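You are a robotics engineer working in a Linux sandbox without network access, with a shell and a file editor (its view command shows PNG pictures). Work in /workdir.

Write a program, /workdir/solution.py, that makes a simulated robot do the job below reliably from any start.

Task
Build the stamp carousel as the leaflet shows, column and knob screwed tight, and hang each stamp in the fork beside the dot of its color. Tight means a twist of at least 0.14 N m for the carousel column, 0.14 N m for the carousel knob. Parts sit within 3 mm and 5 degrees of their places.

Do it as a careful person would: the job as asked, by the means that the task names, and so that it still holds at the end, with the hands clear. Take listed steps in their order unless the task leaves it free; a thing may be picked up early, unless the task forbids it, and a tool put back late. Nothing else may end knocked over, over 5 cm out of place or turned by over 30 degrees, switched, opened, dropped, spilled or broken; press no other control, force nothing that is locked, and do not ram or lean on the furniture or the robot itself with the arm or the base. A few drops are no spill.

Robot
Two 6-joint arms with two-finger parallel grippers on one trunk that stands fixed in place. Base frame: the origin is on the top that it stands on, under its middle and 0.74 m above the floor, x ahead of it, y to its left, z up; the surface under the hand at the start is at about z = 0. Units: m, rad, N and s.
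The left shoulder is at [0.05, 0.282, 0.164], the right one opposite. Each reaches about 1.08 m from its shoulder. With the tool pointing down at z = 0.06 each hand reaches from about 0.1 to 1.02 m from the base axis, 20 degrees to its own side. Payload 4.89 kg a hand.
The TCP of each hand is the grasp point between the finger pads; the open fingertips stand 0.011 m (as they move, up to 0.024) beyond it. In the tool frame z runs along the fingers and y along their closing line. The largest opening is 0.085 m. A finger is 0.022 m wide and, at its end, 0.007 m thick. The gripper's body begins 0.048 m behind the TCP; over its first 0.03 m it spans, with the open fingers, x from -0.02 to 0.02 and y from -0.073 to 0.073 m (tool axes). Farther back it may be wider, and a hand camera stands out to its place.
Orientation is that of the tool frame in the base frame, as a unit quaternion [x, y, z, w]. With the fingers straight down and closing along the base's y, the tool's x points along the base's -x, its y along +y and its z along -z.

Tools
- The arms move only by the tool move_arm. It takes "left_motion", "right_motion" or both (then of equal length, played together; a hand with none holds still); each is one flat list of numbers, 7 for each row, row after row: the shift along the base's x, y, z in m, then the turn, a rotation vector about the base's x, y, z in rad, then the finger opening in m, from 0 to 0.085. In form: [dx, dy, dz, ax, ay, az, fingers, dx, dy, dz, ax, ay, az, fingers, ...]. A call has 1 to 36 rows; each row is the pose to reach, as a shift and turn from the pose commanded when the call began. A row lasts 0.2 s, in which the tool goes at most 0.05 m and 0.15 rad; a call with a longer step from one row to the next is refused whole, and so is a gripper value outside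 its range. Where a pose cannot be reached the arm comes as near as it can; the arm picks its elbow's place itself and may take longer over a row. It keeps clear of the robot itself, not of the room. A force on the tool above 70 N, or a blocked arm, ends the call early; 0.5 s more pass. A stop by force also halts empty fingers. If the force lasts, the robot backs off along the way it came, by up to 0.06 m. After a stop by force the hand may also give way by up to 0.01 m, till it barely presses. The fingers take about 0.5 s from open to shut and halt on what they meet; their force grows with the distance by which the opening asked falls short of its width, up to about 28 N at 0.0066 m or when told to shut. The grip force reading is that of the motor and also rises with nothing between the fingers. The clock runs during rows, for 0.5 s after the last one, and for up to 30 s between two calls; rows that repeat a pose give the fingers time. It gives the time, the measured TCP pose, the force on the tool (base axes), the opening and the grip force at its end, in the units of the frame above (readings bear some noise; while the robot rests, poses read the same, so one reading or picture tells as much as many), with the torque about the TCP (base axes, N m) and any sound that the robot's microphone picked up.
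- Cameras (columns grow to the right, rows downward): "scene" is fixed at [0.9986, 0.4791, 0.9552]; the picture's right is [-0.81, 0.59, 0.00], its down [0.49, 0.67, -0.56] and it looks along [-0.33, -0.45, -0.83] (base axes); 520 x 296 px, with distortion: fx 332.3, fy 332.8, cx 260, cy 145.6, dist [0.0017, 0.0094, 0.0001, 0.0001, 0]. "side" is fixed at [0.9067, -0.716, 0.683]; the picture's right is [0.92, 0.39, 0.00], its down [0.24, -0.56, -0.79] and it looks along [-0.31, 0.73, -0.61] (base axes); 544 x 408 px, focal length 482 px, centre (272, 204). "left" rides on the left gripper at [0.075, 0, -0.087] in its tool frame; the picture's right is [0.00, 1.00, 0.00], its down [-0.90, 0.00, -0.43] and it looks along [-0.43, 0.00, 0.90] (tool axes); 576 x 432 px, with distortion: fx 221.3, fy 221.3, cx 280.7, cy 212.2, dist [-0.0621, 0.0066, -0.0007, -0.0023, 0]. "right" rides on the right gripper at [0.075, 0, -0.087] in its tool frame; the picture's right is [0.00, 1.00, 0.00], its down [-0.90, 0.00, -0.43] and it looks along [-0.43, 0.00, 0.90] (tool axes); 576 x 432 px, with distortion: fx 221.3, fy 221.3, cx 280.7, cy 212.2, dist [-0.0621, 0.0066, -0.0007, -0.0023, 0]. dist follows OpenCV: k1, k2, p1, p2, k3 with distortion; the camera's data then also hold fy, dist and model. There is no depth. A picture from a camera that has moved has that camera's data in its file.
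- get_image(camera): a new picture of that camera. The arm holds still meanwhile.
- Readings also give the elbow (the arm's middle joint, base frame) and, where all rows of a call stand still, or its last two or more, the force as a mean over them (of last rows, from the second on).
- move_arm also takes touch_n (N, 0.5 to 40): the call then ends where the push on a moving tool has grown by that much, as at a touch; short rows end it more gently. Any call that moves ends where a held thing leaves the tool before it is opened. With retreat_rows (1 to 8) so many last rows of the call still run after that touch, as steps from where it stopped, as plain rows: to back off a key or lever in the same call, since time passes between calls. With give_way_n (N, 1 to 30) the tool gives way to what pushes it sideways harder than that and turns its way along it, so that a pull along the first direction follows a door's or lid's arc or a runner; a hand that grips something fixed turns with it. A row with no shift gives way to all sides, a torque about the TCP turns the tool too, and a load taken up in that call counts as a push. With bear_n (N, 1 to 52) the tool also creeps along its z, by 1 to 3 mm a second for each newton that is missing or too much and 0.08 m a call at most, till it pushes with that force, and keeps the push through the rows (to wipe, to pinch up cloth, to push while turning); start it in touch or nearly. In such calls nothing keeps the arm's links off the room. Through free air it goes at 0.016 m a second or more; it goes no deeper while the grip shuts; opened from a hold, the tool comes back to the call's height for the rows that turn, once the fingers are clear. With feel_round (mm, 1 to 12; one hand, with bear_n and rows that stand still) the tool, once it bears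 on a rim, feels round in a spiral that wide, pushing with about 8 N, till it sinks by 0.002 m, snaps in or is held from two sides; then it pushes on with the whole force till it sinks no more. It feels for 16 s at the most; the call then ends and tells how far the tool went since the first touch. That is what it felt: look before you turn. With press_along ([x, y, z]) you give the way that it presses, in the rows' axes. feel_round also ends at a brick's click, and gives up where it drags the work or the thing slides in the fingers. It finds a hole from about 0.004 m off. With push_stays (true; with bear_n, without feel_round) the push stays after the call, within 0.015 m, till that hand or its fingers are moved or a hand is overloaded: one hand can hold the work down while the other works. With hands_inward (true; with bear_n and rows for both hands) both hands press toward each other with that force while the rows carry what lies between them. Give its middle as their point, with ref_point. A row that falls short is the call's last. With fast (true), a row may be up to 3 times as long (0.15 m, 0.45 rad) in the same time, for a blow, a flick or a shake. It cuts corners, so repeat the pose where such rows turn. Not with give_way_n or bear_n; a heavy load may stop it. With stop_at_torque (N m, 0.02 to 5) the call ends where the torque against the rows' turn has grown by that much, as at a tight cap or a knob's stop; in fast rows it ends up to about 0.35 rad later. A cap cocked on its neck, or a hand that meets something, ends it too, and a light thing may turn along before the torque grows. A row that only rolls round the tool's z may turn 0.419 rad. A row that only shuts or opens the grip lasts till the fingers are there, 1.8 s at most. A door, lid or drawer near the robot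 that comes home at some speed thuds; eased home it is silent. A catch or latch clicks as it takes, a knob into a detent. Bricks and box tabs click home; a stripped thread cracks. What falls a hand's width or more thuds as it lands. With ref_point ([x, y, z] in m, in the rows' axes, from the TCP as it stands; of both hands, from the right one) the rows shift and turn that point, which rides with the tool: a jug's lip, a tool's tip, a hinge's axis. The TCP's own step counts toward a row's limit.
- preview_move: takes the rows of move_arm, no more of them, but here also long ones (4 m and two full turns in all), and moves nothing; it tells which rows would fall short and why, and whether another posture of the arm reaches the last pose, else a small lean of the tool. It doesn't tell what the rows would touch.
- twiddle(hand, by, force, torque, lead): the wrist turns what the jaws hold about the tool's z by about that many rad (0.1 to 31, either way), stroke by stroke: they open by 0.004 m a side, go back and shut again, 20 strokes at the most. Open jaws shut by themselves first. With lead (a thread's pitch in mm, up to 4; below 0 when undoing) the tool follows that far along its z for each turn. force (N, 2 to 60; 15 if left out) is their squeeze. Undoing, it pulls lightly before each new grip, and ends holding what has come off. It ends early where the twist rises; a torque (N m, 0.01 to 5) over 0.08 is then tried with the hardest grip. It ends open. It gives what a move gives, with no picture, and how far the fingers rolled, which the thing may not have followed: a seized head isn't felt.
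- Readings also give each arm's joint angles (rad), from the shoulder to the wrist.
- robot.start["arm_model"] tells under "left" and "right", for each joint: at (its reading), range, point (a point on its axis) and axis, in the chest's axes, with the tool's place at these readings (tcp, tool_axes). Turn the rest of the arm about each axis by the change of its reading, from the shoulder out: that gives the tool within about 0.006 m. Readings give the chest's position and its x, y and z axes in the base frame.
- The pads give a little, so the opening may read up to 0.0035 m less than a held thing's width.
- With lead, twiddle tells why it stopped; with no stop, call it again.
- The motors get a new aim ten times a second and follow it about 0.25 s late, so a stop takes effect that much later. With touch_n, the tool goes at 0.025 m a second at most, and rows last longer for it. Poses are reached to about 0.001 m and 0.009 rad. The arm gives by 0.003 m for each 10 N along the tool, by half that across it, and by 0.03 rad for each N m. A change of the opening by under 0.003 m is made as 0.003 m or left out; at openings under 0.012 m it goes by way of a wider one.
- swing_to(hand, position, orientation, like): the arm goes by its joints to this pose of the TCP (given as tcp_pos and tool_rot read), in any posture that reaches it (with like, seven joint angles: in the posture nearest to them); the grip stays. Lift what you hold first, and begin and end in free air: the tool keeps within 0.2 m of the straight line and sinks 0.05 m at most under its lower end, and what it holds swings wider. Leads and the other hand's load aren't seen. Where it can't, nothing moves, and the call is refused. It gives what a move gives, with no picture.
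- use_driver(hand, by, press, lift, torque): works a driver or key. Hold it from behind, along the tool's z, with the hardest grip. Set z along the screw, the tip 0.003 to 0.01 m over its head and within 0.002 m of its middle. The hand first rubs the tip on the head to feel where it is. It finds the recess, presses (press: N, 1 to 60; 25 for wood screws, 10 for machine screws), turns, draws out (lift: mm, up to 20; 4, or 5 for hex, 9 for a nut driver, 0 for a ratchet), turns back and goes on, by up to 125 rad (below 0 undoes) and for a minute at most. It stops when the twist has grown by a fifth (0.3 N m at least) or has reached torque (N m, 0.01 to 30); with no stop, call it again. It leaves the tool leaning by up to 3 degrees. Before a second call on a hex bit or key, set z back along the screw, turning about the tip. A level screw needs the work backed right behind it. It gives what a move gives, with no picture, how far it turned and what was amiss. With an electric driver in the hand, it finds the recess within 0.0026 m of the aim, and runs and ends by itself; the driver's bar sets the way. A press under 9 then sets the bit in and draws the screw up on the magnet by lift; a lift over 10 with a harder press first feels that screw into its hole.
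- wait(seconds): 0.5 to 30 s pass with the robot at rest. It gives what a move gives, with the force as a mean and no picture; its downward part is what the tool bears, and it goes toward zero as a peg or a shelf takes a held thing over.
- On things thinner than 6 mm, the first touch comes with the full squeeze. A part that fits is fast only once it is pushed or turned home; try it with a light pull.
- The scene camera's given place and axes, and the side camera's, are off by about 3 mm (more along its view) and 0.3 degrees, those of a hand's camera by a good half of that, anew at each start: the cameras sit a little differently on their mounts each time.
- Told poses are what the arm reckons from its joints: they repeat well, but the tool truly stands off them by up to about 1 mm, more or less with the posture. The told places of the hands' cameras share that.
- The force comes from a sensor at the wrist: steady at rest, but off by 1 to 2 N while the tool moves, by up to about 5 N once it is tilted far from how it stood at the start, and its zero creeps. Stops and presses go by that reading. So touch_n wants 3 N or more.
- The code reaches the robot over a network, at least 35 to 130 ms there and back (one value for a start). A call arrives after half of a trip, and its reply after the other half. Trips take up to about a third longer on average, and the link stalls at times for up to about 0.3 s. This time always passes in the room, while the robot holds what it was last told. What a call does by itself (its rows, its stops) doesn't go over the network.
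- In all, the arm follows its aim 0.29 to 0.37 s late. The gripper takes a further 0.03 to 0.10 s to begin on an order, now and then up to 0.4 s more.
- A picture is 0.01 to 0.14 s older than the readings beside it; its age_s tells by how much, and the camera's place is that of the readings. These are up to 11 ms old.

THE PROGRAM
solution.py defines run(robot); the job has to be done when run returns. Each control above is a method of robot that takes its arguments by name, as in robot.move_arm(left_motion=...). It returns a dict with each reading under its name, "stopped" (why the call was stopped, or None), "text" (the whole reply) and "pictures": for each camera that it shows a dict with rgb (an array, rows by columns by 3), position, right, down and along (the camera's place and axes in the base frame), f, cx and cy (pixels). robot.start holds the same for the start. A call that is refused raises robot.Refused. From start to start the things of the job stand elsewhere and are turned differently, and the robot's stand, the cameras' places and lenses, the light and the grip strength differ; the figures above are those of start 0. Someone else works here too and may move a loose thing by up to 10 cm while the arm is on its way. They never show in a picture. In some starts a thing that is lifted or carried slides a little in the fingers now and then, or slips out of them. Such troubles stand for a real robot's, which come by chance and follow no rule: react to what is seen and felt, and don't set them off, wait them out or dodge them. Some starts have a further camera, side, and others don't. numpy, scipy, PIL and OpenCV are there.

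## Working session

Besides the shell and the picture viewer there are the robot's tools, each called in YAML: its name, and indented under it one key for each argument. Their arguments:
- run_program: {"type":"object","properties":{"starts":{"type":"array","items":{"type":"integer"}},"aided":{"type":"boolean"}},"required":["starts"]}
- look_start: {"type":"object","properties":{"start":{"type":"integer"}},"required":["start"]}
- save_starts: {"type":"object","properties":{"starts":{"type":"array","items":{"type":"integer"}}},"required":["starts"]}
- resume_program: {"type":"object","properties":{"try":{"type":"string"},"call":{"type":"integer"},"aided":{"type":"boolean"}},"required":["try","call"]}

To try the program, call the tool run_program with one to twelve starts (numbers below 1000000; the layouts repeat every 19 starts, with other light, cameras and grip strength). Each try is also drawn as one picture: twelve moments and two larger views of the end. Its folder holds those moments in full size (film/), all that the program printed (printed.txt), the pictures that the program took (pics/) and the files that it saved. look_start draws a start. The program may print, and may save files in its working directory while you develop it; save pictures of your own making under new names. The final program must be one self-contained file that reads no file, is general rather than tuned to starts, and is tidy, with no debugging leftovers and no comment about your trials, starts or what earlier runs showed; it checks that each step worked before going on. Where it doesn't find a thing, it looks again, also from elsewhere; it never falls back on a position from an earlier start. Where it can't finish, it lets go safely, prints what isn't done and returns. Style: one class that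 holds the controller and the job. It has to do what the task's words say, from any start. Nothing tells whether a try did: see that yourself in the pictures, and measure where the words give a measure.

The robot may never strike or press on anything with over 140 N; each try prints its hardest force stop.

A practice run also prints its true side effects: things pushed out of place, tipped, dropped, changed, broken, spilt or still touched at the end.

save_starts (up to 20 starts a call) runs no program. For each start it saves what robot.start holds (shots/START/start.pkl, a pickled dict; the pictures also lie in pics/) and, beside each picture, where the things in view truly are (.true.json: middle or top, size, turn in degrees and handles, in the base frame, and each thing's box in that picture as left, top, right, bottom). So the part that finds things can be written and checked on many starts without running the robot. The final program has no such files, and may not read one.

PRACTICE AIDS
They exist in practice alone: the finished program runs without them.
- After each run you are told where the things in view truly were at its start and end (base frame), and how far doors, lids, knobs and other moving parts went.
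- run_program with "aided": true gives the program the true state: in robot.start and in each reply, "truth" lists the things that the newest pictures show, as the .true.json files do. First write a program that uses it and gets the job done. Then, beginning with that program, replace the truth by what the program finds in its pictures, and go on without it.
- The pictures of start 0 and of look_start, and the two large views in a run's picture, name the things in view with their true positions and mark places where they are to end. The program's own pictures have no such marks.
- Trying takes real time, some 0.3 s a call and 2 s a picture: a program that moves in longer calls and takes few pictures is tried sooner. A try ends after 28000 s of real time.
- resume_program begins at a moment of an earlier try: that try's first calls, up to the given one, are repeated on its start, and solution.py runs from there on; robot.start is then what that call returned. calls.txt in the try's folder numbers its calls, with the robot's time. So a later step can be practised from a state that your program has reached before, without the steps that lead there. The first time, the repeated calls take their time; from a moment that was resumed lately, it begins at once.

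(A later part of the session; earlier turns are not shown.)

```bash
cd /workdir && wc -l src/* && cat build.sh && cat src/00_head* src/05_class* src/10_shapes*
```

```text
   55 src/00_head.py
   16 src/05_class.py
  175 src/10_shapes.py
  223 src/20_vision.py
  129 src/25_recognition.py
  235 src/30_motion.py
  147 src/35_looking.py
  183 src/40_handling.py
  167 src/50_job.py
    4 src/90_tail.py
 1334 total
#!/bin/bash
# build.sh [dev files...] : without arguments builds the final program
cd /workdir
if [ $# -eq 0 ]; then cat src/[0-9]*.py > solution.py; else cat src/[0-8]*.py "$@" > solution.py; fi
python -m py_compile solution.py && wc -l solution.py
"""Builds the stamp carousel and hangs each stamp in the fork beside the dot of its colour.

Poses are 4 x 4 matrices in the base frame. A stance is a pose of the tool written as
(x, y, z, yaw, tilt, roll): at yaw 0 the hand's camera looks ahead, and a positive tilt leans
the hand forward, so that its camera comes on top. A step that goes wrong raises RuntimeError
and is tried again from a fresh look.
"""
import itertools
from types import SimpleNamespace

import cv2
import numpy as np
from scipy.optimize import linear_sum_assignment
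from scipy.sparse.csgraph import dijkstra
from scipy.spatial.transform import Rotation

MM = 0.001
DEG = np.pi / 180
UP = np.array([0.0, 0.0, 1.0])
HANDS = ("left", "right")

# The leaflet: the dots round the wheel (counter-clockwise from above) and the order of hanging.
COLOURS = {"yellow": (210, 185, 55), "green": (70, 160, 100), "white": (230, 230, 230), "orange": (230, 130, 60),
           "purple": (95, 60, 160), "black": (35, 35, 40), "red": (205, 55, 55), "blue": (50, 105, 210)}
FORKS = tuple(COLOURS)
HANGING_ORDER = ("red", "yellow", "white", "purple", "blue", "green", "orange", "black")

# The round portions of the parts, as (radius, height) in mm from the bottom up.
PROFILES = {
    "foot": [(65.7, 0), (65.7, 8.5), (48, 14), (16, 20), (3.3, 20), (3.3, 31)],
    "column": [(14, 0), (14, 14), (7.7, 14), (7.7, 70.5), (3.9, 70.5), (3.9, 87.5), (3.5, 87.5), (3.5, 96.5)],
    "wheel": [(13.6, 5.7), (13.6, 16)],
    "knob": [(14.8, 0), (14.8, 12.8), (11.5, 17.5), (6, 20)],
    "stamp": [(4.2, 18), (4.2, 35.5), (11.5, 47.5), (12, 55), (11.3, 61.5), (9.5, 66), (4, 68)],
}
# Where the fingers take a part: its width there, and the heights that the fingertips may go down to.
GRIPS = {"column": (0.016, (0.036, 0.026, 0.046, 0.018)), "wheel": (0.027, (0.006,)),
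         "knob": (0.030, (0.002,)), "stamp": (0.024, (0.045,))}
# The heights of a part's underside as it meets its pin, when it has slipped on, and when it is home.
SEATS = {"column": (0.031, 0.025, 0.020), "wheel": (0.1165, 0.090, 0.090), "knob": (0.1165, 0.114, 0.107)}
THREAD_PITCH = {"column": 1.25, "knob": 1.05}
HANGING_RADIUS = 0.067
TRAY_FLOOR = 0.004

WIDE_OPEN = 0.085
SHOULDER = (0.06, 0.42, 0.163)
CAMERA = (0.075, 0, -0.087)
OPPONENTS = np.float32([[1 / 3, 1.2, 0.5], [1 / 3, -1.2, 0.5], [1 / 3, 0, -1]])
FAINT_EDGE = 0.05
# How far a guess at a pose may be off, along x, y and z and about them, for a thing that
# stands level, that rocks on its seat, or that may lie anyhow.
LEVEL = (0.01, 0.01, 1e-5, 1e-5, 1e-5, 0.2)
ROCKING = (0.01, 0.01, 1e-5, 0.005, 0.005, 0.2)
LOOSE = (0.01, 0.01, 0.002, 0.06, 0.06, 0.2)
GOOD_FIT = {"foot": 0.4, "column": 0.38, "wheel": 0.35, "knob": 0.52, "stamp": 0.38, "tray": 0.4, "leaflet": 0.25}


class CarouselJob:
    """Finds the parts with the hands' cameras, builds the carousel and hangs the stamps."""

    def __init__(self, robot):
        self.robot = robot
        self.state = robot.start
        self.shapes = {kind: self.make_shape(kind) for kind in (*PROFILES, "tray", "leaflet", "stand")}
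        self.things = {}
        self.mounted = []
        self.fallen = set()
        self.held = self.holder = self.grip = None
        self.mount_error = {}
        self.fingers = {hand: WIDE_OPEN for hand in HANDS}
        self.parked = set()

    # ------------------------------------------------------------------ geometry

    @staticmethod
    def pose(position=(0, 0, 0), turn=(0, 0, 0)):
        """The pose with this position and rotation vector."""
        pose = np.eye(4)
        pose[:3, :3] = Rotation.from_rotvec(turn).as_matrix()
        pose[:3, 3] = position
        return pose

    @staticmethod
    def apply(pose, points):
        return np.asarray(points) @ pose[:3, :3].T + pose[:3, 3]

    @staticmethod
    def unit(vectors):
        return vectors / (np.linalg.norm(vectors, axis=-1, keepdims=True) + 1e-12)

    @staticmethod
    def wrap(angle, period=2 * np.pi):
        return (angle + period / 2) % period - period / 2

    @staticmethod
    def heading(angle):
        """The level unit vector (or vectors) at this angle from the base's x."""
        return np.stack([np.cos(angle), np.sin(angle), np.zeros_like(angle)], -1)

    @staticmethod
    def bearing(vector):
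        return np.arctan2(vector[..., 1], vector[..., 0])

    @staticmethod
    def mismatch(pose, other):
        """The distance and the angle between two poses."""
        return np.linalg.norm((pose - other)[:3, 3]), Rotation.from_matrix(pose[:3, :3] @ other[:3, :3].T).magnitude()

    def spins(self, count, span=2 * np.pi):
        """Evenly spaced turns about the vertical."""
        return np.array([self.pose(turn=angle * UP) for angle in np.arange(count) * span / count])

    # ------------------------------------------------------------------ shapes of the things
    # An edge is a row (point, tangent, normal of one face, normal of the other, crease or not).
    # A solid is (centre, half sizes, round or not, rotation vector). Both are written in mm.

    def ring_edges(self, centre, radius, normals=((0, 1), (0, 1)), crease=True):
        """A level circle between two faces, whose normals are given as (outward, upward)."""
        count = int(np.clip(radius * 3, 16, 120))
        out = self.heading(np.arange(count) * 2 * np.pi / count)
        faces = [outward * out + upward * UP for outward, upward in normals]
        return np.c_[centre + radius * out, np.cross(UP, out), *faces, np.full(count, crease)]

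    def line_edges(self, start, end, normals, crease=True, spacing=2.5):
        start, end = np.array(start, float), np.array(end, float)
        count = max(1, round(np.linalg.norm(end - start) / spacing))
        points = start + np.outer((np.arange(count) + 0.5) / count, end - start)
        return np.c_[points, np.tile(np.r_[self.unit(end - start), *normals, crease], (count, 1))]

    def prism_edges(self, corners, extent, spacing=2.5):
        """The edges of a convex polygon that is drawn out along a vector."""
        corners, extent = np.array(corners, float), np.array(extent, float)
        axis, following = self.unit(extent), np.roll(corners, -1, 0)
        sides = self.unit(np.cross(following - corners, axis))
        edges = []
        for a, b, side, before in zip(corners, following, sides, np.roll(sides, 1, 0)):
            edges += [self.line_edges(a, b, (side, -axis), spacing=spacing),
                      self.line_edges(a + extent, b + extent, (side, axis), spacing=spacing),
                      self.line_edges(a, a + extent, (side, before), spacing=spacing)]
        return edges

    def lathe(self, profile):
        """The edges and solids of a body of revolution."""
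        outline = np.array([(0, profile[0][1]), *profile, (0, profile[-1][1])], float)
        normals = self.unit(np.diff(outline, axis=0)[:, ::-1] * (1, -1))
        edges, solids = [], []
        for (radius, z), below, above in zip(profile, normals, normals[1:]):
            if below[0] * above[1] > below[1] * above[0]:
                edges.append(self.ring_edges(z * UP, radius, (below, above), below @ above < 0.45))
        half_step = np.pi / 32
        for (r0, z0), (r1, z1), (outward, upward) in zip(profile, profile[1:], normals[1:]):
            if z1 == z0:
                continue
            solids.append(((0, 0, (z0 + z1) / 2), ((r0 + r1) / 2, (r0 + r1) / 2, (z1 - z0) / 2), True, (0, 0, 0)))
            for angle in np.arange(32) * 2 * half_step:
                out = self.heading(angle)
                faces = [outward * self.heading(angle + s * half_step) + upward * UP for s in (-1, 1)]
                edges.append(self.line_edges(r0 * out + z0 * UP, r1 * out + z1 * UP, faces, crease=False))
        return edges, solids

    def make_shape(self, kind):
        edges, solids = self.lathe(PROFILES[kind]) if kind in PROFILES else ([], [])
        level, top = (0, 0, 0), (UP, UP)
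        if kind == "stamp":
            edges += self.prism_edges([(-21.6, -11.2, 3), (21.6, -11.2, 3), (21.6, 11.2, 3), (-21.6, 11.2, 3)], 15 * UP)
            solids.append(((0, 0, 10.5), (21.6, 11.2, 7.5), False, level))
        elif kind == "wheel":
            solids.append(((0, 0, 2.85), (51.3, 51.3, 2.85), True, level))
            edges.append(self.ring_edges(16 * UP, 4.4))
            rim = self.ring_edges(5.7 * UP, 51.3)
            edges.append(rim[abs(self.wrap(self.bearing(rim), 45 * DEG)) > 16 * DEG])
            for angle in np.arange(8) * 45 * DEG:
                fork = self.pose(5.7 * UP, angle * UP)
                edges.append(self.ring_edges(self.apply(fork, (38.8, 0, 0)), 9))
                edges.append(self.line_edges(*self.apply(fork, [(60.5, -5, 0), (60.5, 5, 0)]), top))
                for side in (-1, 1):
                    for y, start in ((5.6, 62), (12.5, 53)):
                        edges.append(self.line_edges(*self.apply(fork, [(start, side * y, 0), (78, side * y, 0)]), top))
                    solids.append((self.apply(fork, (68, side * 9.1, -2.8)), (18, 3.4, 2.8), False, angle * UP))
        elif kind == "tray":
            for s in (-1, 1):
                edges += [self.line_edges((s * 120, -135, 9), (s * 120, 135, 9), top, spacing=10),
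                          self.line_edges((-110, s * 145, 9), (110, s * 145, 9), top, spacing=10)]
                solids += [((s * 117, 0, 5), (3, 145, 5), False, level), ((0, s * 142, 5), (120, 3, 5), False, level),
                           ((0, s * 75, 6.5), (3.5, 3.5, 6.5), True, level)]
        elif kind == "leaflet":
            corners = np.array([(-210, -96, 1), (210, -96, 1), (210, 56, 265), (-210, 56, 265)])
            face = self.unit(np.cross((1, 0, 0), corners[2] - corners[1]))
            edges += [self.line_edges(a, b, (face, face), spacing=12) for a, b in zip(corners, np.roll(corners, -1, 0))]
            solids += [((0, -19, 132), (210, 1, 152), False, (-30 * DEG, 0, 0)), ((0, 0, 1), (210, 96, 1), False, level)]
        elif kind == "stand":
            edges.append(self.ring_edges(0 * UP, 45))
            solids += [((0, 0, 500), (30, 30, 500), True, level), ((0, 0, 50), (55, 55, 50), True, level)]
            solids += [((60, s * 420, 112), (70, 70, 112), True, level) for s in (-1, 1)]
        edges = np.vstack(edges)
        points = edges[:, :3] * MM
        centres, halves, rounded, turns = (np.array(column, float) for column in zip(*solids))
        middle = (points.min(0) + points.max(0)) / 2
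        return SimpleNamespace(
            points=points, tangents=edges[:, 3:6], normals=edges[:, 6:12].reshape(-1, 2, 3), creases=edges[:, 12] > 0,
            centres=centres * MM, halves=halves * MM, rounded=rounded > 0, turns=Rotation.from_rotvec(turns).as_matrix(),
            middle=middle, extent=points.max(0) - middle, radius=np.linalg.norm(points - middle, axis=1).max(),
            hull=points[np.unique(np.round(points / 0.009), axis=0, return_index=True)[1]])

    def middle(self, name):
        thing = self.things[name]
        return self.apply(thing.pose, self.shapes[thing.kind].middle)

    def upright(self, name):
        return self.things[name].pose[2, 2] > np.cos(15 * DEG)

    def ground(self, point):
        """The height of the table or tray under a point."""
        trays = [thing.pose for thing in self.things.values() if thing.kind == "tray"]
        inside = [(abs((point[:2] - tray[:2, 3]) @ tray[:2, :2]) < self.shapes["tray"].extent[:2]).all() for tray in trays]
        return TRAY_FLOOR if any(inside) else 0.0

    def in_solids(self, kind, pose, points):
        """These points in the frame of each solid of a thing."""
        shape = self.shapes[kind]
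        local = (points - pose[:3, 3]) @ pose[:3, :3]
        return np.einsum("nki,kij->nkj", local[:, None] - shape.centres, shape.turns)

    def distances(self, kind, pose, points):
        """How far each point lies outside a thing."""
        shape = self.shapes[kind]
        corner = np.where(shape.rounded, shape.halves[:, 0], 0)
        excess = abs(self.in_solids(kind, pose, points)) - shape.halves
        flat = excess[..., :2] + corner[:, None]
        across = np.linalg.norm(np.maximum(flat, 0), axis=-1) + np.minimum(flat.max(-1), 0) - corner
        both = np.stack([across, excess[..., 2]], -1)
        return (np.linalg.norm(np.maximum(both, 0), axis=-1) + np.minimum(both.max(-1), 0)).min(1)

    def hides(self, kind, pose, points, eye, margin):
        """Which points a thing, grown by a margin, hides from an eye."""
        shape = self.shapes[kind]
        start = self.in_solids(kind, pose, points)
        ray = self.in_solids(kind, pose, eye[None]) - start + 1e-9
        halves = np.maximum(shape.halves + margin, 1e-4)
        radius = np.where(shape.rounded, halves[:, 0], 1.0)
        ends = np.stack([(-halves - start) / ray, (halves - start) / ray])
        a, b = (ray[..., :2] ** 2).sum(-1), (ray * start)[..., :2].sum(-1)
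        root = np.sqrt(np.maximum(b * b - a * ((start[..., :2] ** 2).sum(-1) - radius ** 2), 0))
        enter = np.maximum(ends.min(0).max(-1), (-b - root) / a)
        leave = np.minimum(ends.max(0).min(-1), (-b + root) / a)
        return ((enter > 0) & (enter < leave) & (enter < 1)).any(1)
```

```bash
cd /workdir && cat src/20_vision* src/25_recognition*
```

```text
    # ------------------------------------------------------------------ pictures

    def make_view(self, picture, hand=None, opening=0.0, tool=None):
        """A picture made ready for measuring: its camera, its edges and what the fingers hide."""
        left, _, right = np.linalg.svd(np.array([picture["right"], picture["down"], picture["along"]], float).T)
        told = self.pose(picture["position"])
        told[:3, :3] = left @ right
        rgb = picture["rgb"].astype(np.float32)
        image = np.log(cv2.GaussianBlur(rgb, (0, 0), 0.7) + 25) @ OPPONENTS
        view = SimpleNamespace(
            hand=hand, told=told, camera=told @ self.mount_error.get(hand, np.eye(4)), rgb=rgb, image=image,
            focal=np.array([picture["f"], picture.get("fy", picture["f"])]), centre=np.array([picture["cx"], picture["cy"]]),
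            dist=np.zeros(5) if picture.get("dist") is None else picture["dist"],
            edges=self.edge_field(image), free=np.zeros(rgb.shape[:2], np.uint8))
        view.free[3:-3, 3:-3] = 1
        if hand:
            for piece in self.hand_outlines(opening):
                pixels, _ = self.project(view, self.apply(tool, piece))
                cv2.fillConvexPoly(view.free, cv2.convexHull(np.round(pixels).astype(np.int32)), 0)
            view.free = cv2.erode(view.free, np.ones((5, 5), np.uint8))
        return view

    def photograph(self, camera):
        picture = self.robot.get_image(camera=camera)["pictures"][camera]
        if camera in HANDS:
            return self.make_view(picture, camera, self.opening(camera), self.tool(camera))
        return self.make_view(picture)

    def hand_outlines(self, opening):
        """Convex pieces, in the tool frame, that cover what a hand's camera sees of the hand."""
        inner, tip = opening / 2, self.fingertip(opening)
        pad = [(inner, tip), (inner + 0.008, tip), (inner + 0.011, tip - 0.037), (inner, tip - 0.037)]
        links = [(inner, tip - 0.037), (inner + 0.01, tip - 0.032), (inner + 0.031, tip - 0.052), (0.066, -0.075), (0.005, -0.075)]
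        palm = [(0, -0.06), (0.04, -0.06), (0.04, -0.08), (0, -0.08)]
        return [[(x, side * y, z) for y, z in outline for x in (-width, width)]
                for outline, width in ((pad, 0.0115), (links, 0.014), (palm, 0.025)) for side in (-1, 1)]

    @staticmethod
    def edge_field(image):
        """The squared colour gradient at each pixel, as a vector at twice its angle."""
        along_x, along_y = (cv2.Scharr(image, cv2.CV_32F, *order, scale=1 / 32) for order in ((1, 0), (0, 1)))
        return np.dstack([(along_x ** 2 - along_y ** 2).sum(-1), 2 * (along_x * along_y).sum(-1)])

    def doubled(self, directions):
        """Unit vectors at twice the angles of these directions."""
        return self.heading(2 * self.bearing(directions))[..., :2].astype(np.float32)

    @staticmethod
    def sample(image, pixels, method=cv2.INTER_LINEAR):
        pixels = np.asarray(pixels, np.float32)
        values = cv2.remap(image, pixels.reshape(len(pixels), -1, 2), None, method, borderMode=cv2.BORDER_REPLICATE)
        return values.reshape(pixels.shape[:-1] + image.shape[2:])

    @staticmethod
    def project(view, points):
        """The pixels and depths of points."""
        local = (points - view.camera[:3, 3]) @ view.camera[:3, :3]
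        depth = np.maximum(local[..., 2], 1e-3)
        x, y = np.clip(local[..., 0] / depth, -3, 3), np.clip(local[..., 1] / depth, -3, 3)
        k1, k2, p1, p2, k3 = view.dist
        square = x * x + y * y
        limited = np.minimum(square, 4)
        gain = 1 + limited * (k1 + limited * (k2 + limited * k3))
        bent = np.stack([x * gain + 2 * p1 * x * y + p2 * (square + 2 * x * x),
                         y * gain + 2 * p2 * x * y + p1 * (square + 2 * y * y)], -1)
        return bent * view.focal + view.centre, depth

    def in_sight(self, view, points, name):
        """Which points of the named thing neither the hand nor another thing hides in a view."""
        eye = view.camera[:3, 3]
        seen = self.sample(view.free, self.project(view, points)[0], cv2.INTER_NEAREST) > 0
        for other, thing in self.things.items():
            if other == name or thing.kind == "tray" or not seen.any():
                continue
            pose = thing.pose
            shape = self.shapes[thing.kind]
            offset = np.cross(self.unit(points - eye), self.apply(pose, shape.middle) - eye)
            near = seen & (np.linalg.norm(offset, axis=1) < shape.radius + 0.003)
            if near.any():
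                seen[near] = ~self.hides(thing.kind, pose, points[near], eye, 0.001)
        return seen

    def outline(self, kind, pose, eye):
        """The points and tangents of those edges of a thing that show from an eye."""
        shape = self.shapes[kind]
        towards = self.unit((eye - pose[:3, 3]) @ pose[:3, :3] - shape.points)
        facing = np.einsum("nfi,ni->nf", shape.normals, towards)
        front = facing > 0
        shows = (front[:, 0] != front[:, 1]) | (shape.creases & (facing.min(1) > 0.1))
        shows &= abs((shape.tangents * towards).sum(1)) < 0.96
        points, tangents = self.apply(pose, shape.points[shows]), shape.tangents[shows] @ pose[:3, :3].T
        clear = ~self.hides(kind, pose, points, eye, -0.0007) if len(points) else []
        return points[clear], tangents[clear]

    # ------------------------------------------------------------------ fitting shapes to edges

    def match_edges(self, view, name, kind, pose, reach):
        """Pairs a thing's outline with the picture's edges up to `reach` pixels away.

        Gives, for each point of the outline, how its pixel moves across the edge as the point
        moves, how many pixels off the edge lies, how clear the edge is, and the pixels to a metre.
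        """
        eye = view.camera[:3, 3]
        points, tangents = self.outline(kind, pose, eye)
        seen = self.in_sight(view, points, name) if len(points) else np.zeros(0, bool)
        if seen.sum() < 6:
            return None
        points, tangents = points[seen], tangents[seen]
        across = self.unit(np.cross(tangents, points - eye))
        pixels, depth = self.project(view, points)
        normals = self.unit(self.project(view, points + 1e-4 * tangents)[0] - pixels)[:, ::-1] * (-1, 1)
        gain = ((self.project(view, points + 1e-4 * across)[0] - pixels) * normals).sum(1) / 1e-4
        steps = np.arange(-np.ceil(reach) - 1, np.ceil(reach) + 1.1, 0.5)
        field = self.sample(view.edges, pixels[:, None] + steps[:, None] * normals[:, None], cv2.INTER_CUBIC)
        strength = np.sqrt(np.maximum(np.einsum("nsi,ni->ns", field, self.doubled(normals)), 0))
        before, here, after = strength[:, :-2], strength[:, 1:-1], strength[:, 2:]
        clarity = here ** 2 / (here ** 2 + FAINT_EDGE ** 2) * ((here >= before) & (here > after))
        offsets = steps[1:-1] + np.clip(0.25 * (after - before) / (2 * here - before - after + 1e-9), -0.5, 0.5)
        best = np.arange(len(points)), (clarity * np.exp(-(offsets / reach) ** 2)).argmax(1)
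        return SimpleNamespace(points=points, slopes=across * gain[:, None], offsets=offsets[best],
                               clarity=clarity[best], scale=view.focal[0] / depth, share=seen.mean())

    @staticmethod
    def robust_step(rows, offsets, weights, prior, pull, tolerance):
        """A least-squares step that gives little heed to stray edges, under a prior."""
        step = np.zeros(rows.shape[1])
        for _ in range(4):
            heed = weights / (1 + ((offsets - rows @ step) / tolerance) ** 2)
            step = np.linalg.solve(rows.T * heed @ rows + prior, rows.T @ (heed * offsets) + prior @ pull)
        return step

    def fit(self, name, kind, guess, views, spread, reach=0.004, axes=np.eye(3)):
        """The pose near a guess that fits the views best, and how well it does (0 to 1).

        `spread` tells how far the guess may be off: along and about each of the axes.
        """
        pose, moved = guess, np.zeros(6)
        scaled = np.kron(np.eye(2), axes) / spread
        prior = scaled @ scaled.T
        middle = self.shapes[kind].middle
        for shrink in (1, 0.7, 0.5, 0.35, 0.25, 0.15, 0.15):
            pivot = self.apply(pose, middle)
            matches = []
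            for view in views:
                pixels = np.clip(shrink * reach * view.focal[0] / np.linalg.norm(pivot - view.camera[:3, 3]), 1.5, 14)
                match = self.match_edges(view, name, kind, pose, pixels)
                if match:
                    match.tolerance = np.full(len(match.points), pixels / 2.5)
                    matches.append(match)
            if not matches:
                return guess, 0.0
            points, slopes, offsets, clarity, tolerance, scale = (
                np.concatenate([getattr(match, key) for match in matches])
                for key in ("points", "slopes", "offsets", "clarity", "tolerance", "scale"))
            rows = np.c_[slopes, np.cross(points - pivot, slopes)]
            step = self.robust_step(rows, offsets, clarity ** 2, prior, -moved, tolerance)
            moved += step
            pose = self.pose(pivot + step[:3], step[3:]) @ self.pose(-pivot) @ pose
        agreement = clarity * np.exp(-((offsets - rows @ step) / (0.8 + 0.0006 * scale)) ** 2)
        return pose, float(np.average(agreement, weights=scale))

    def edge_map(self, name, views, grid, height, cell):
        """The edges of all views as they would lie in a level plane, but for those of other known things."""
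        points = np.dstack([grid, np.full(grid.shape[:2], height)]).astype(np.float32)
        total, weights = 0, 0.05
        for view in views:
            pixels, depth = self.project(view, points)
            above = view.camera[2, 3] - height
            image = cv2.GaussianBlur(view.image, (0, 0), max(0.3, 0.4 * cell * view.focal[0] / max(above, 0.05)))
            field = self.edge_field(self.sample(image, pixels))
            free = cv2.erode(self.sample(view.free, pixels, cv2.INTER_NEAREST), np.ones((3, 3), np.uint8))
            weight = free * (max(above, 0) / np.linalg.norm(points - view.camera[:3, 3], axis=-1)) ** 4
            total = total + field * (weight / (np.linalg.norm(field, axis=-1) + FAINT_EDGE ** 2))[..., None]
            weights = weights + weight
        for other, thing in self.things.items():
            shape = self.shapes[thing.kind]
            near = np.linalg.norm(points - self.apply(thing.pose, shape.middle), axis=-1) < shape.radius + 0.01
            if other not in (name, self.held) and near.any():
                total[near] *= (self.distances(thing.kind, thing.pose, points[near]) > 0.006)[:, None]
        return (total / weights[..., None]).astype(np.float32)

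    def candidates(self, name, kind, rests, views, centre, reach, count):
        """Likely poses of a thing that rests in one of the given ways within reach of a centre."""
        radius = self.shapes[kind].radius
        cell = float(np.clip(radius / 25, min(0.0025, reach / 50), 0.008))
        size, border = 2 * int(reach / cell) + 1, int(2 * radius / cell) + 1
        axis = (np.arange(size + 2 * border) - border - size // 2) * cell
        grid = np.dstack(np.meshgrid(axis + centre[0], axis + centre[1]))
        maps, scores = {}, np.zeros((len(rests), size, size), np.float32)
        for score, rest in zip(scores, rests):
            points, tangents = self.outline(kind, rest, 3 * UP)
            chosen = np.random.default_rng(0).permutation(len(points))[:90]
            for point, probe in zip(points[chosen], self.doubled(tangents[chosen])):
                level = round(point[2] / 0.004)
                if level not in maps:
                    maps[level] = self.edge_map(name, views, grid, level * 0.004, cell)
                column, row = np.round(point[:2] / cell).astype(int) + border
                score -= maps[level][row:row + size, column:column + size] @ probe
        best = scores.max(0)
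        rows, columns = np.nonzero(best >= cv2.dilate(best, np.ones((7, 7), np.uint8)))
        order = np.argsort(-best[rows, columns])[:count]
        return [self.pose((*grid[row + border, column + border], 0)) @ rests[scores[:, row, column].argmax()]
                for row, column in zip(rows[order], columns[order])]

    def calibrate(self, hand, views):
        """Finds how a hand's camera sits on its mount, from views of the foot from all round."""
        foot, error, total = self.things["foot"].pose, np.eye(4), np.zeros(8)
        prior = np.diag(1 / np.array([0.002] * 3 + [0.003] * 3 + [0.02] * 2) ** 2)
        for reach in (7, 5, 3.5, 2.5, 2, 1.5, 1.5):
            rows, offsets, weights = [], [], []
            for view in views:
                view.camera = view.told @ error
                match = self.match_edges(view, "foot", "foot", foot, reach)
                if match:
                    axes, eye = view.camera[:3, :3], view.camera[:3, 3]
                    rows.append(np.c_[-match.slopes @ axes, -np.cross(match.points - eye, match.slopes) @ axes, match.slopes[:, :2]])
                    offsets.append(match.offsets)
                    weights.append(match.clarity ** 2)
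            step = self.robust_step(np.vstack(rows), np.concatenate(offsets), np.concatenate(weights), prior, -total, reach / 2.5)
            total += step
            error, foot = error @ self.pose(step[:3], step[3:6]), self.pose((*step[6:], 0)) @ foot
        self.mount_error[hand], self.things["foot"].pose = error, foot

    # ------------------------------------------------------------------ recognising the things

    def rests(self, name, kind):
        """The ways in which a thing may rest, with its middle over the origin."""
        symmetry = {"foot": 1, "column": 1, "knob": 1, "wheel": 15, "stamp": 12, "tray": 60, "leaflet": 90}[kind]
        span = {"wheel": 45, "stamp": 180, "tray": 180}.get(kind, 360) * DEG
        rests = list(self.spins(symmetry, span))
        if name in self.mounted:
            return [self.pose(self.things[name].pose[2, 3] * UP) @ rest for rest in rests]
        lying = []
        if kind == "column":
            lying = [self.pose((-0.048, 0, 0.0145), (0, pitch * DEG, 0)) for pitch in (95, 89)]
        elif kind == "stamp" and name in self.fallen:
            lying = [self.pose((0, 0.034, 0.012), (90 * DEG, 0, 0)), self.pose((-0.034, 0, 0.022), (0, 90 * DEG, 0))]
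        elif kind == "knob" and name in self.fallen:
            lying = [self.pose((-0.01, 0, 0.015), (0, 90 * DEG, 0))]
        rests += [spin @ rest for rest in lying for spin in self.spins(48)]
        return [self.pose((0, 0, 0.002 if kind in GRIPS else 0)) @ rest for rest in rests]

    def settle(self, name, kind, guess, views, reach=0.004):
        """Fits a thing that is at rest. It is taken to stand level on the ground unless the views say otherwise."""
        if name in self.mounted:
            return self.fit(name, kind, guess, views, ROCKING, reach)
        if kind in GRIPS and len(views) > 1:
            guess, score = self.fit(name, kind, guess, views, LOOSE, reach)
            ground = self.ground(guess[:3, 3])
            if guess[2, 2] < np.cos(5 * DEG) or abs(guess[2, 3] - ground) > 0.003:
                return guess, score
            guess = self.pose((*guess[:2, 3], ground), self.bearing(guess[:3, 0]) * UP)
        return self.fit(name, kind, guess, views, LEVEL, reach)

    def overlaps(self, name, kind, pose):
        """Whether a thing at this pose would stick in another one."""
        hull = self.apply(pose, self.shapes[kind].hull)
        core = (hull + hull.mean(0)) / 2
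        return any(self.distances(thing.kind, thing.pose, core).min() < -0.002 for other, thing in self.things.items()
                   if other != name and thing.kind != "tray" and not (name in self.mounted and other in self.mounted))

    def search(self, name, kind, views, centre, reach, count=8):
        """Rows of (score, pose), the best first, for where a thing may be within reach of a centre."""
        found = []
        for guess in self.candidates(name, kind, self.rests(name, kind), views, centre, reach, count):
            if kind in GRIPS and name not in self.mounted:
                guess[2, 3] += self.ground(guess[:3, 3]) - 0.002
            pose, score = self.settle(name, kind, guess, views, 0.004 if kind in GRIPS else 0.012)
            if score > GOOD_FIT[kind] and not self.overlaps(name, kind, pose):
                found.append((score, pose))
        return sorted(found, key=lambda row: -row[0])

    def shown(self, name, views):
        """The views that show most of a thing, from nearby."""
        thing, chosen = self.things[name], []
        for view in views:
            eye = view.camera[:3, 3]
            points, _ = self.outline(thing.kind, thing.pose, eye)
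            if np.linalg.norm(self.middle(name) - eye) < 0.42 and self.in_sight(view, points, name).mean() > 0.4:
                chosen.append(view)
        return chosen

    def track(self, name, views):
        """Corrects a thing's pose from new views, and seeks it round about if it has gone. Tells whether it is there."""
        thing = self.things[name]
        pose, score = self.settle(name, thing.kind, thing.pose, views)
        if score < GOOD_FIT[thing.kind] + 0.08 or name in self.fallen:
            found = self.search(name, thing.kind, views, self.middle(name), 0.14)
            if found and found[0][0] > score + 0.05:
                score, pose = found[0]
        if score < GOOD_FIT[thing.kind]:
            return False
        if thing.kind == "wheel":
            pose = self.turn_to_dots(pose, views)
        if name == self.anchor():
            shift = pose @ np.linalg.inv(thing.pose) if name == "wheel" else self.pose((*(pose - thing.pose)[:2, 3], 0))
            for other in ("foot", *self.mounted):
                carried = shift if self.things[other].kind == "stamp" else self.pose((*(pose - thing.pose)[:2, 3], 0))
                if other != name:
                    self.things[other].pose = carried @ self.things[other].pose
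        thing.pose = pose
        return True

    def anchor(self):
        """The part by which the carousel is best seen."""
        return "wheel" if "knob" in self.mounted else "foot"

    def track_others(self, name, views):
        """Follows the loose things round a named one, as far as the views show them."""
        loose = [other for other, thing in self.things.items() if thing.kind in GRIPS and other not in self.mounted]
        for other in (self.anchor(), *loose):
            if other not in (name, self.held) and self.shown(other, views):
                self.track(other, views)

    def tint(self, name, views, points):
        """The middling colour at these points of a thing, as a brightness and two hues."""
        values = [self.sample(view.image, self.project(view, points)[0])[self.in_sight(view, points, name)] for view in views]
        values = np.vstack(values)
        return np.median(values, 0) if len(values) else np.full(3, np.nan)

    @staticmethod
    def likeness(tints):
        """How well each of these tints goes with each of the leaflet's colours, whatever the cast and the glare."""
        wanted = np.log(np.array(list(COLOURS.values())) + 25) @ OPPONENTS
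        return np.nan_to_num(tints - np.nanmean(tints, 0)) @ (wanted - wanted.mean(0)).T

    def sort_stamps(self, views):
        """Names the stamps after the colours of their handles."""
        handle = self.heading(np.arange(12) * 30 * DEG) * 0.007 + 0.056 * UP
        stamps = [self.things[name] for name in FORKS]
        tints = [self.tint(name, self.shown(name, views) or views, self.apply(self.things[name].pose, handle)) for name in FORKS]
        for stamp, colour in zip(*linear_sum_assignment(self.likeness(np.array(tints)), maximize=True)):
            self.things[FORKS[colour]] = stamps[stamp]

    def turn_to_dots(self, pose, views):
        """The same pose of the wheel, with its x towards the first of the leaflet's dots."""
        dot = self.heading(np.arange(8) * 45 * DEG) * 0.004 + (0.039, 0, 0.004)
        forks = pose @ self.spins(8)
        likeness = self.likeness(np.array([self.tint("wheel", views, self.apply(fork, dot)) for fork in forks]))
        return forks[np.argmax([np.trace(np.roll(likeness, -first, 0)) for first in range(8)])]

    def turn_to_label(self, name, views):
        """Turns a stamp's pose so that its label is on the side of -y. Tells whether both long sides were seen."""
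        stamp, woodiness = self.things[name], []
        for side in (-1, 1):
            points = self.apply(stamp.pose, [(x * MM, side * 0.012, z * MM) for x in range(-15, 16, 3) for z in (8, 10, 12)])
            facing = [view for view in views if side * stamp.pose[:3, 1] @ self.unit(view.camera[:3, 3] - points[16]) > 0.2]
            woodiness.append(self.tint(name, facing, points)[1:] @ (0.4, 1) if facing else np.nan)
        if woodiness[0] > woodiness[1]:
            stamp.pose = stamp.pose @ self.pose(turn=np.pi * UP)
        return not np.isnan(woodiness).any()
```

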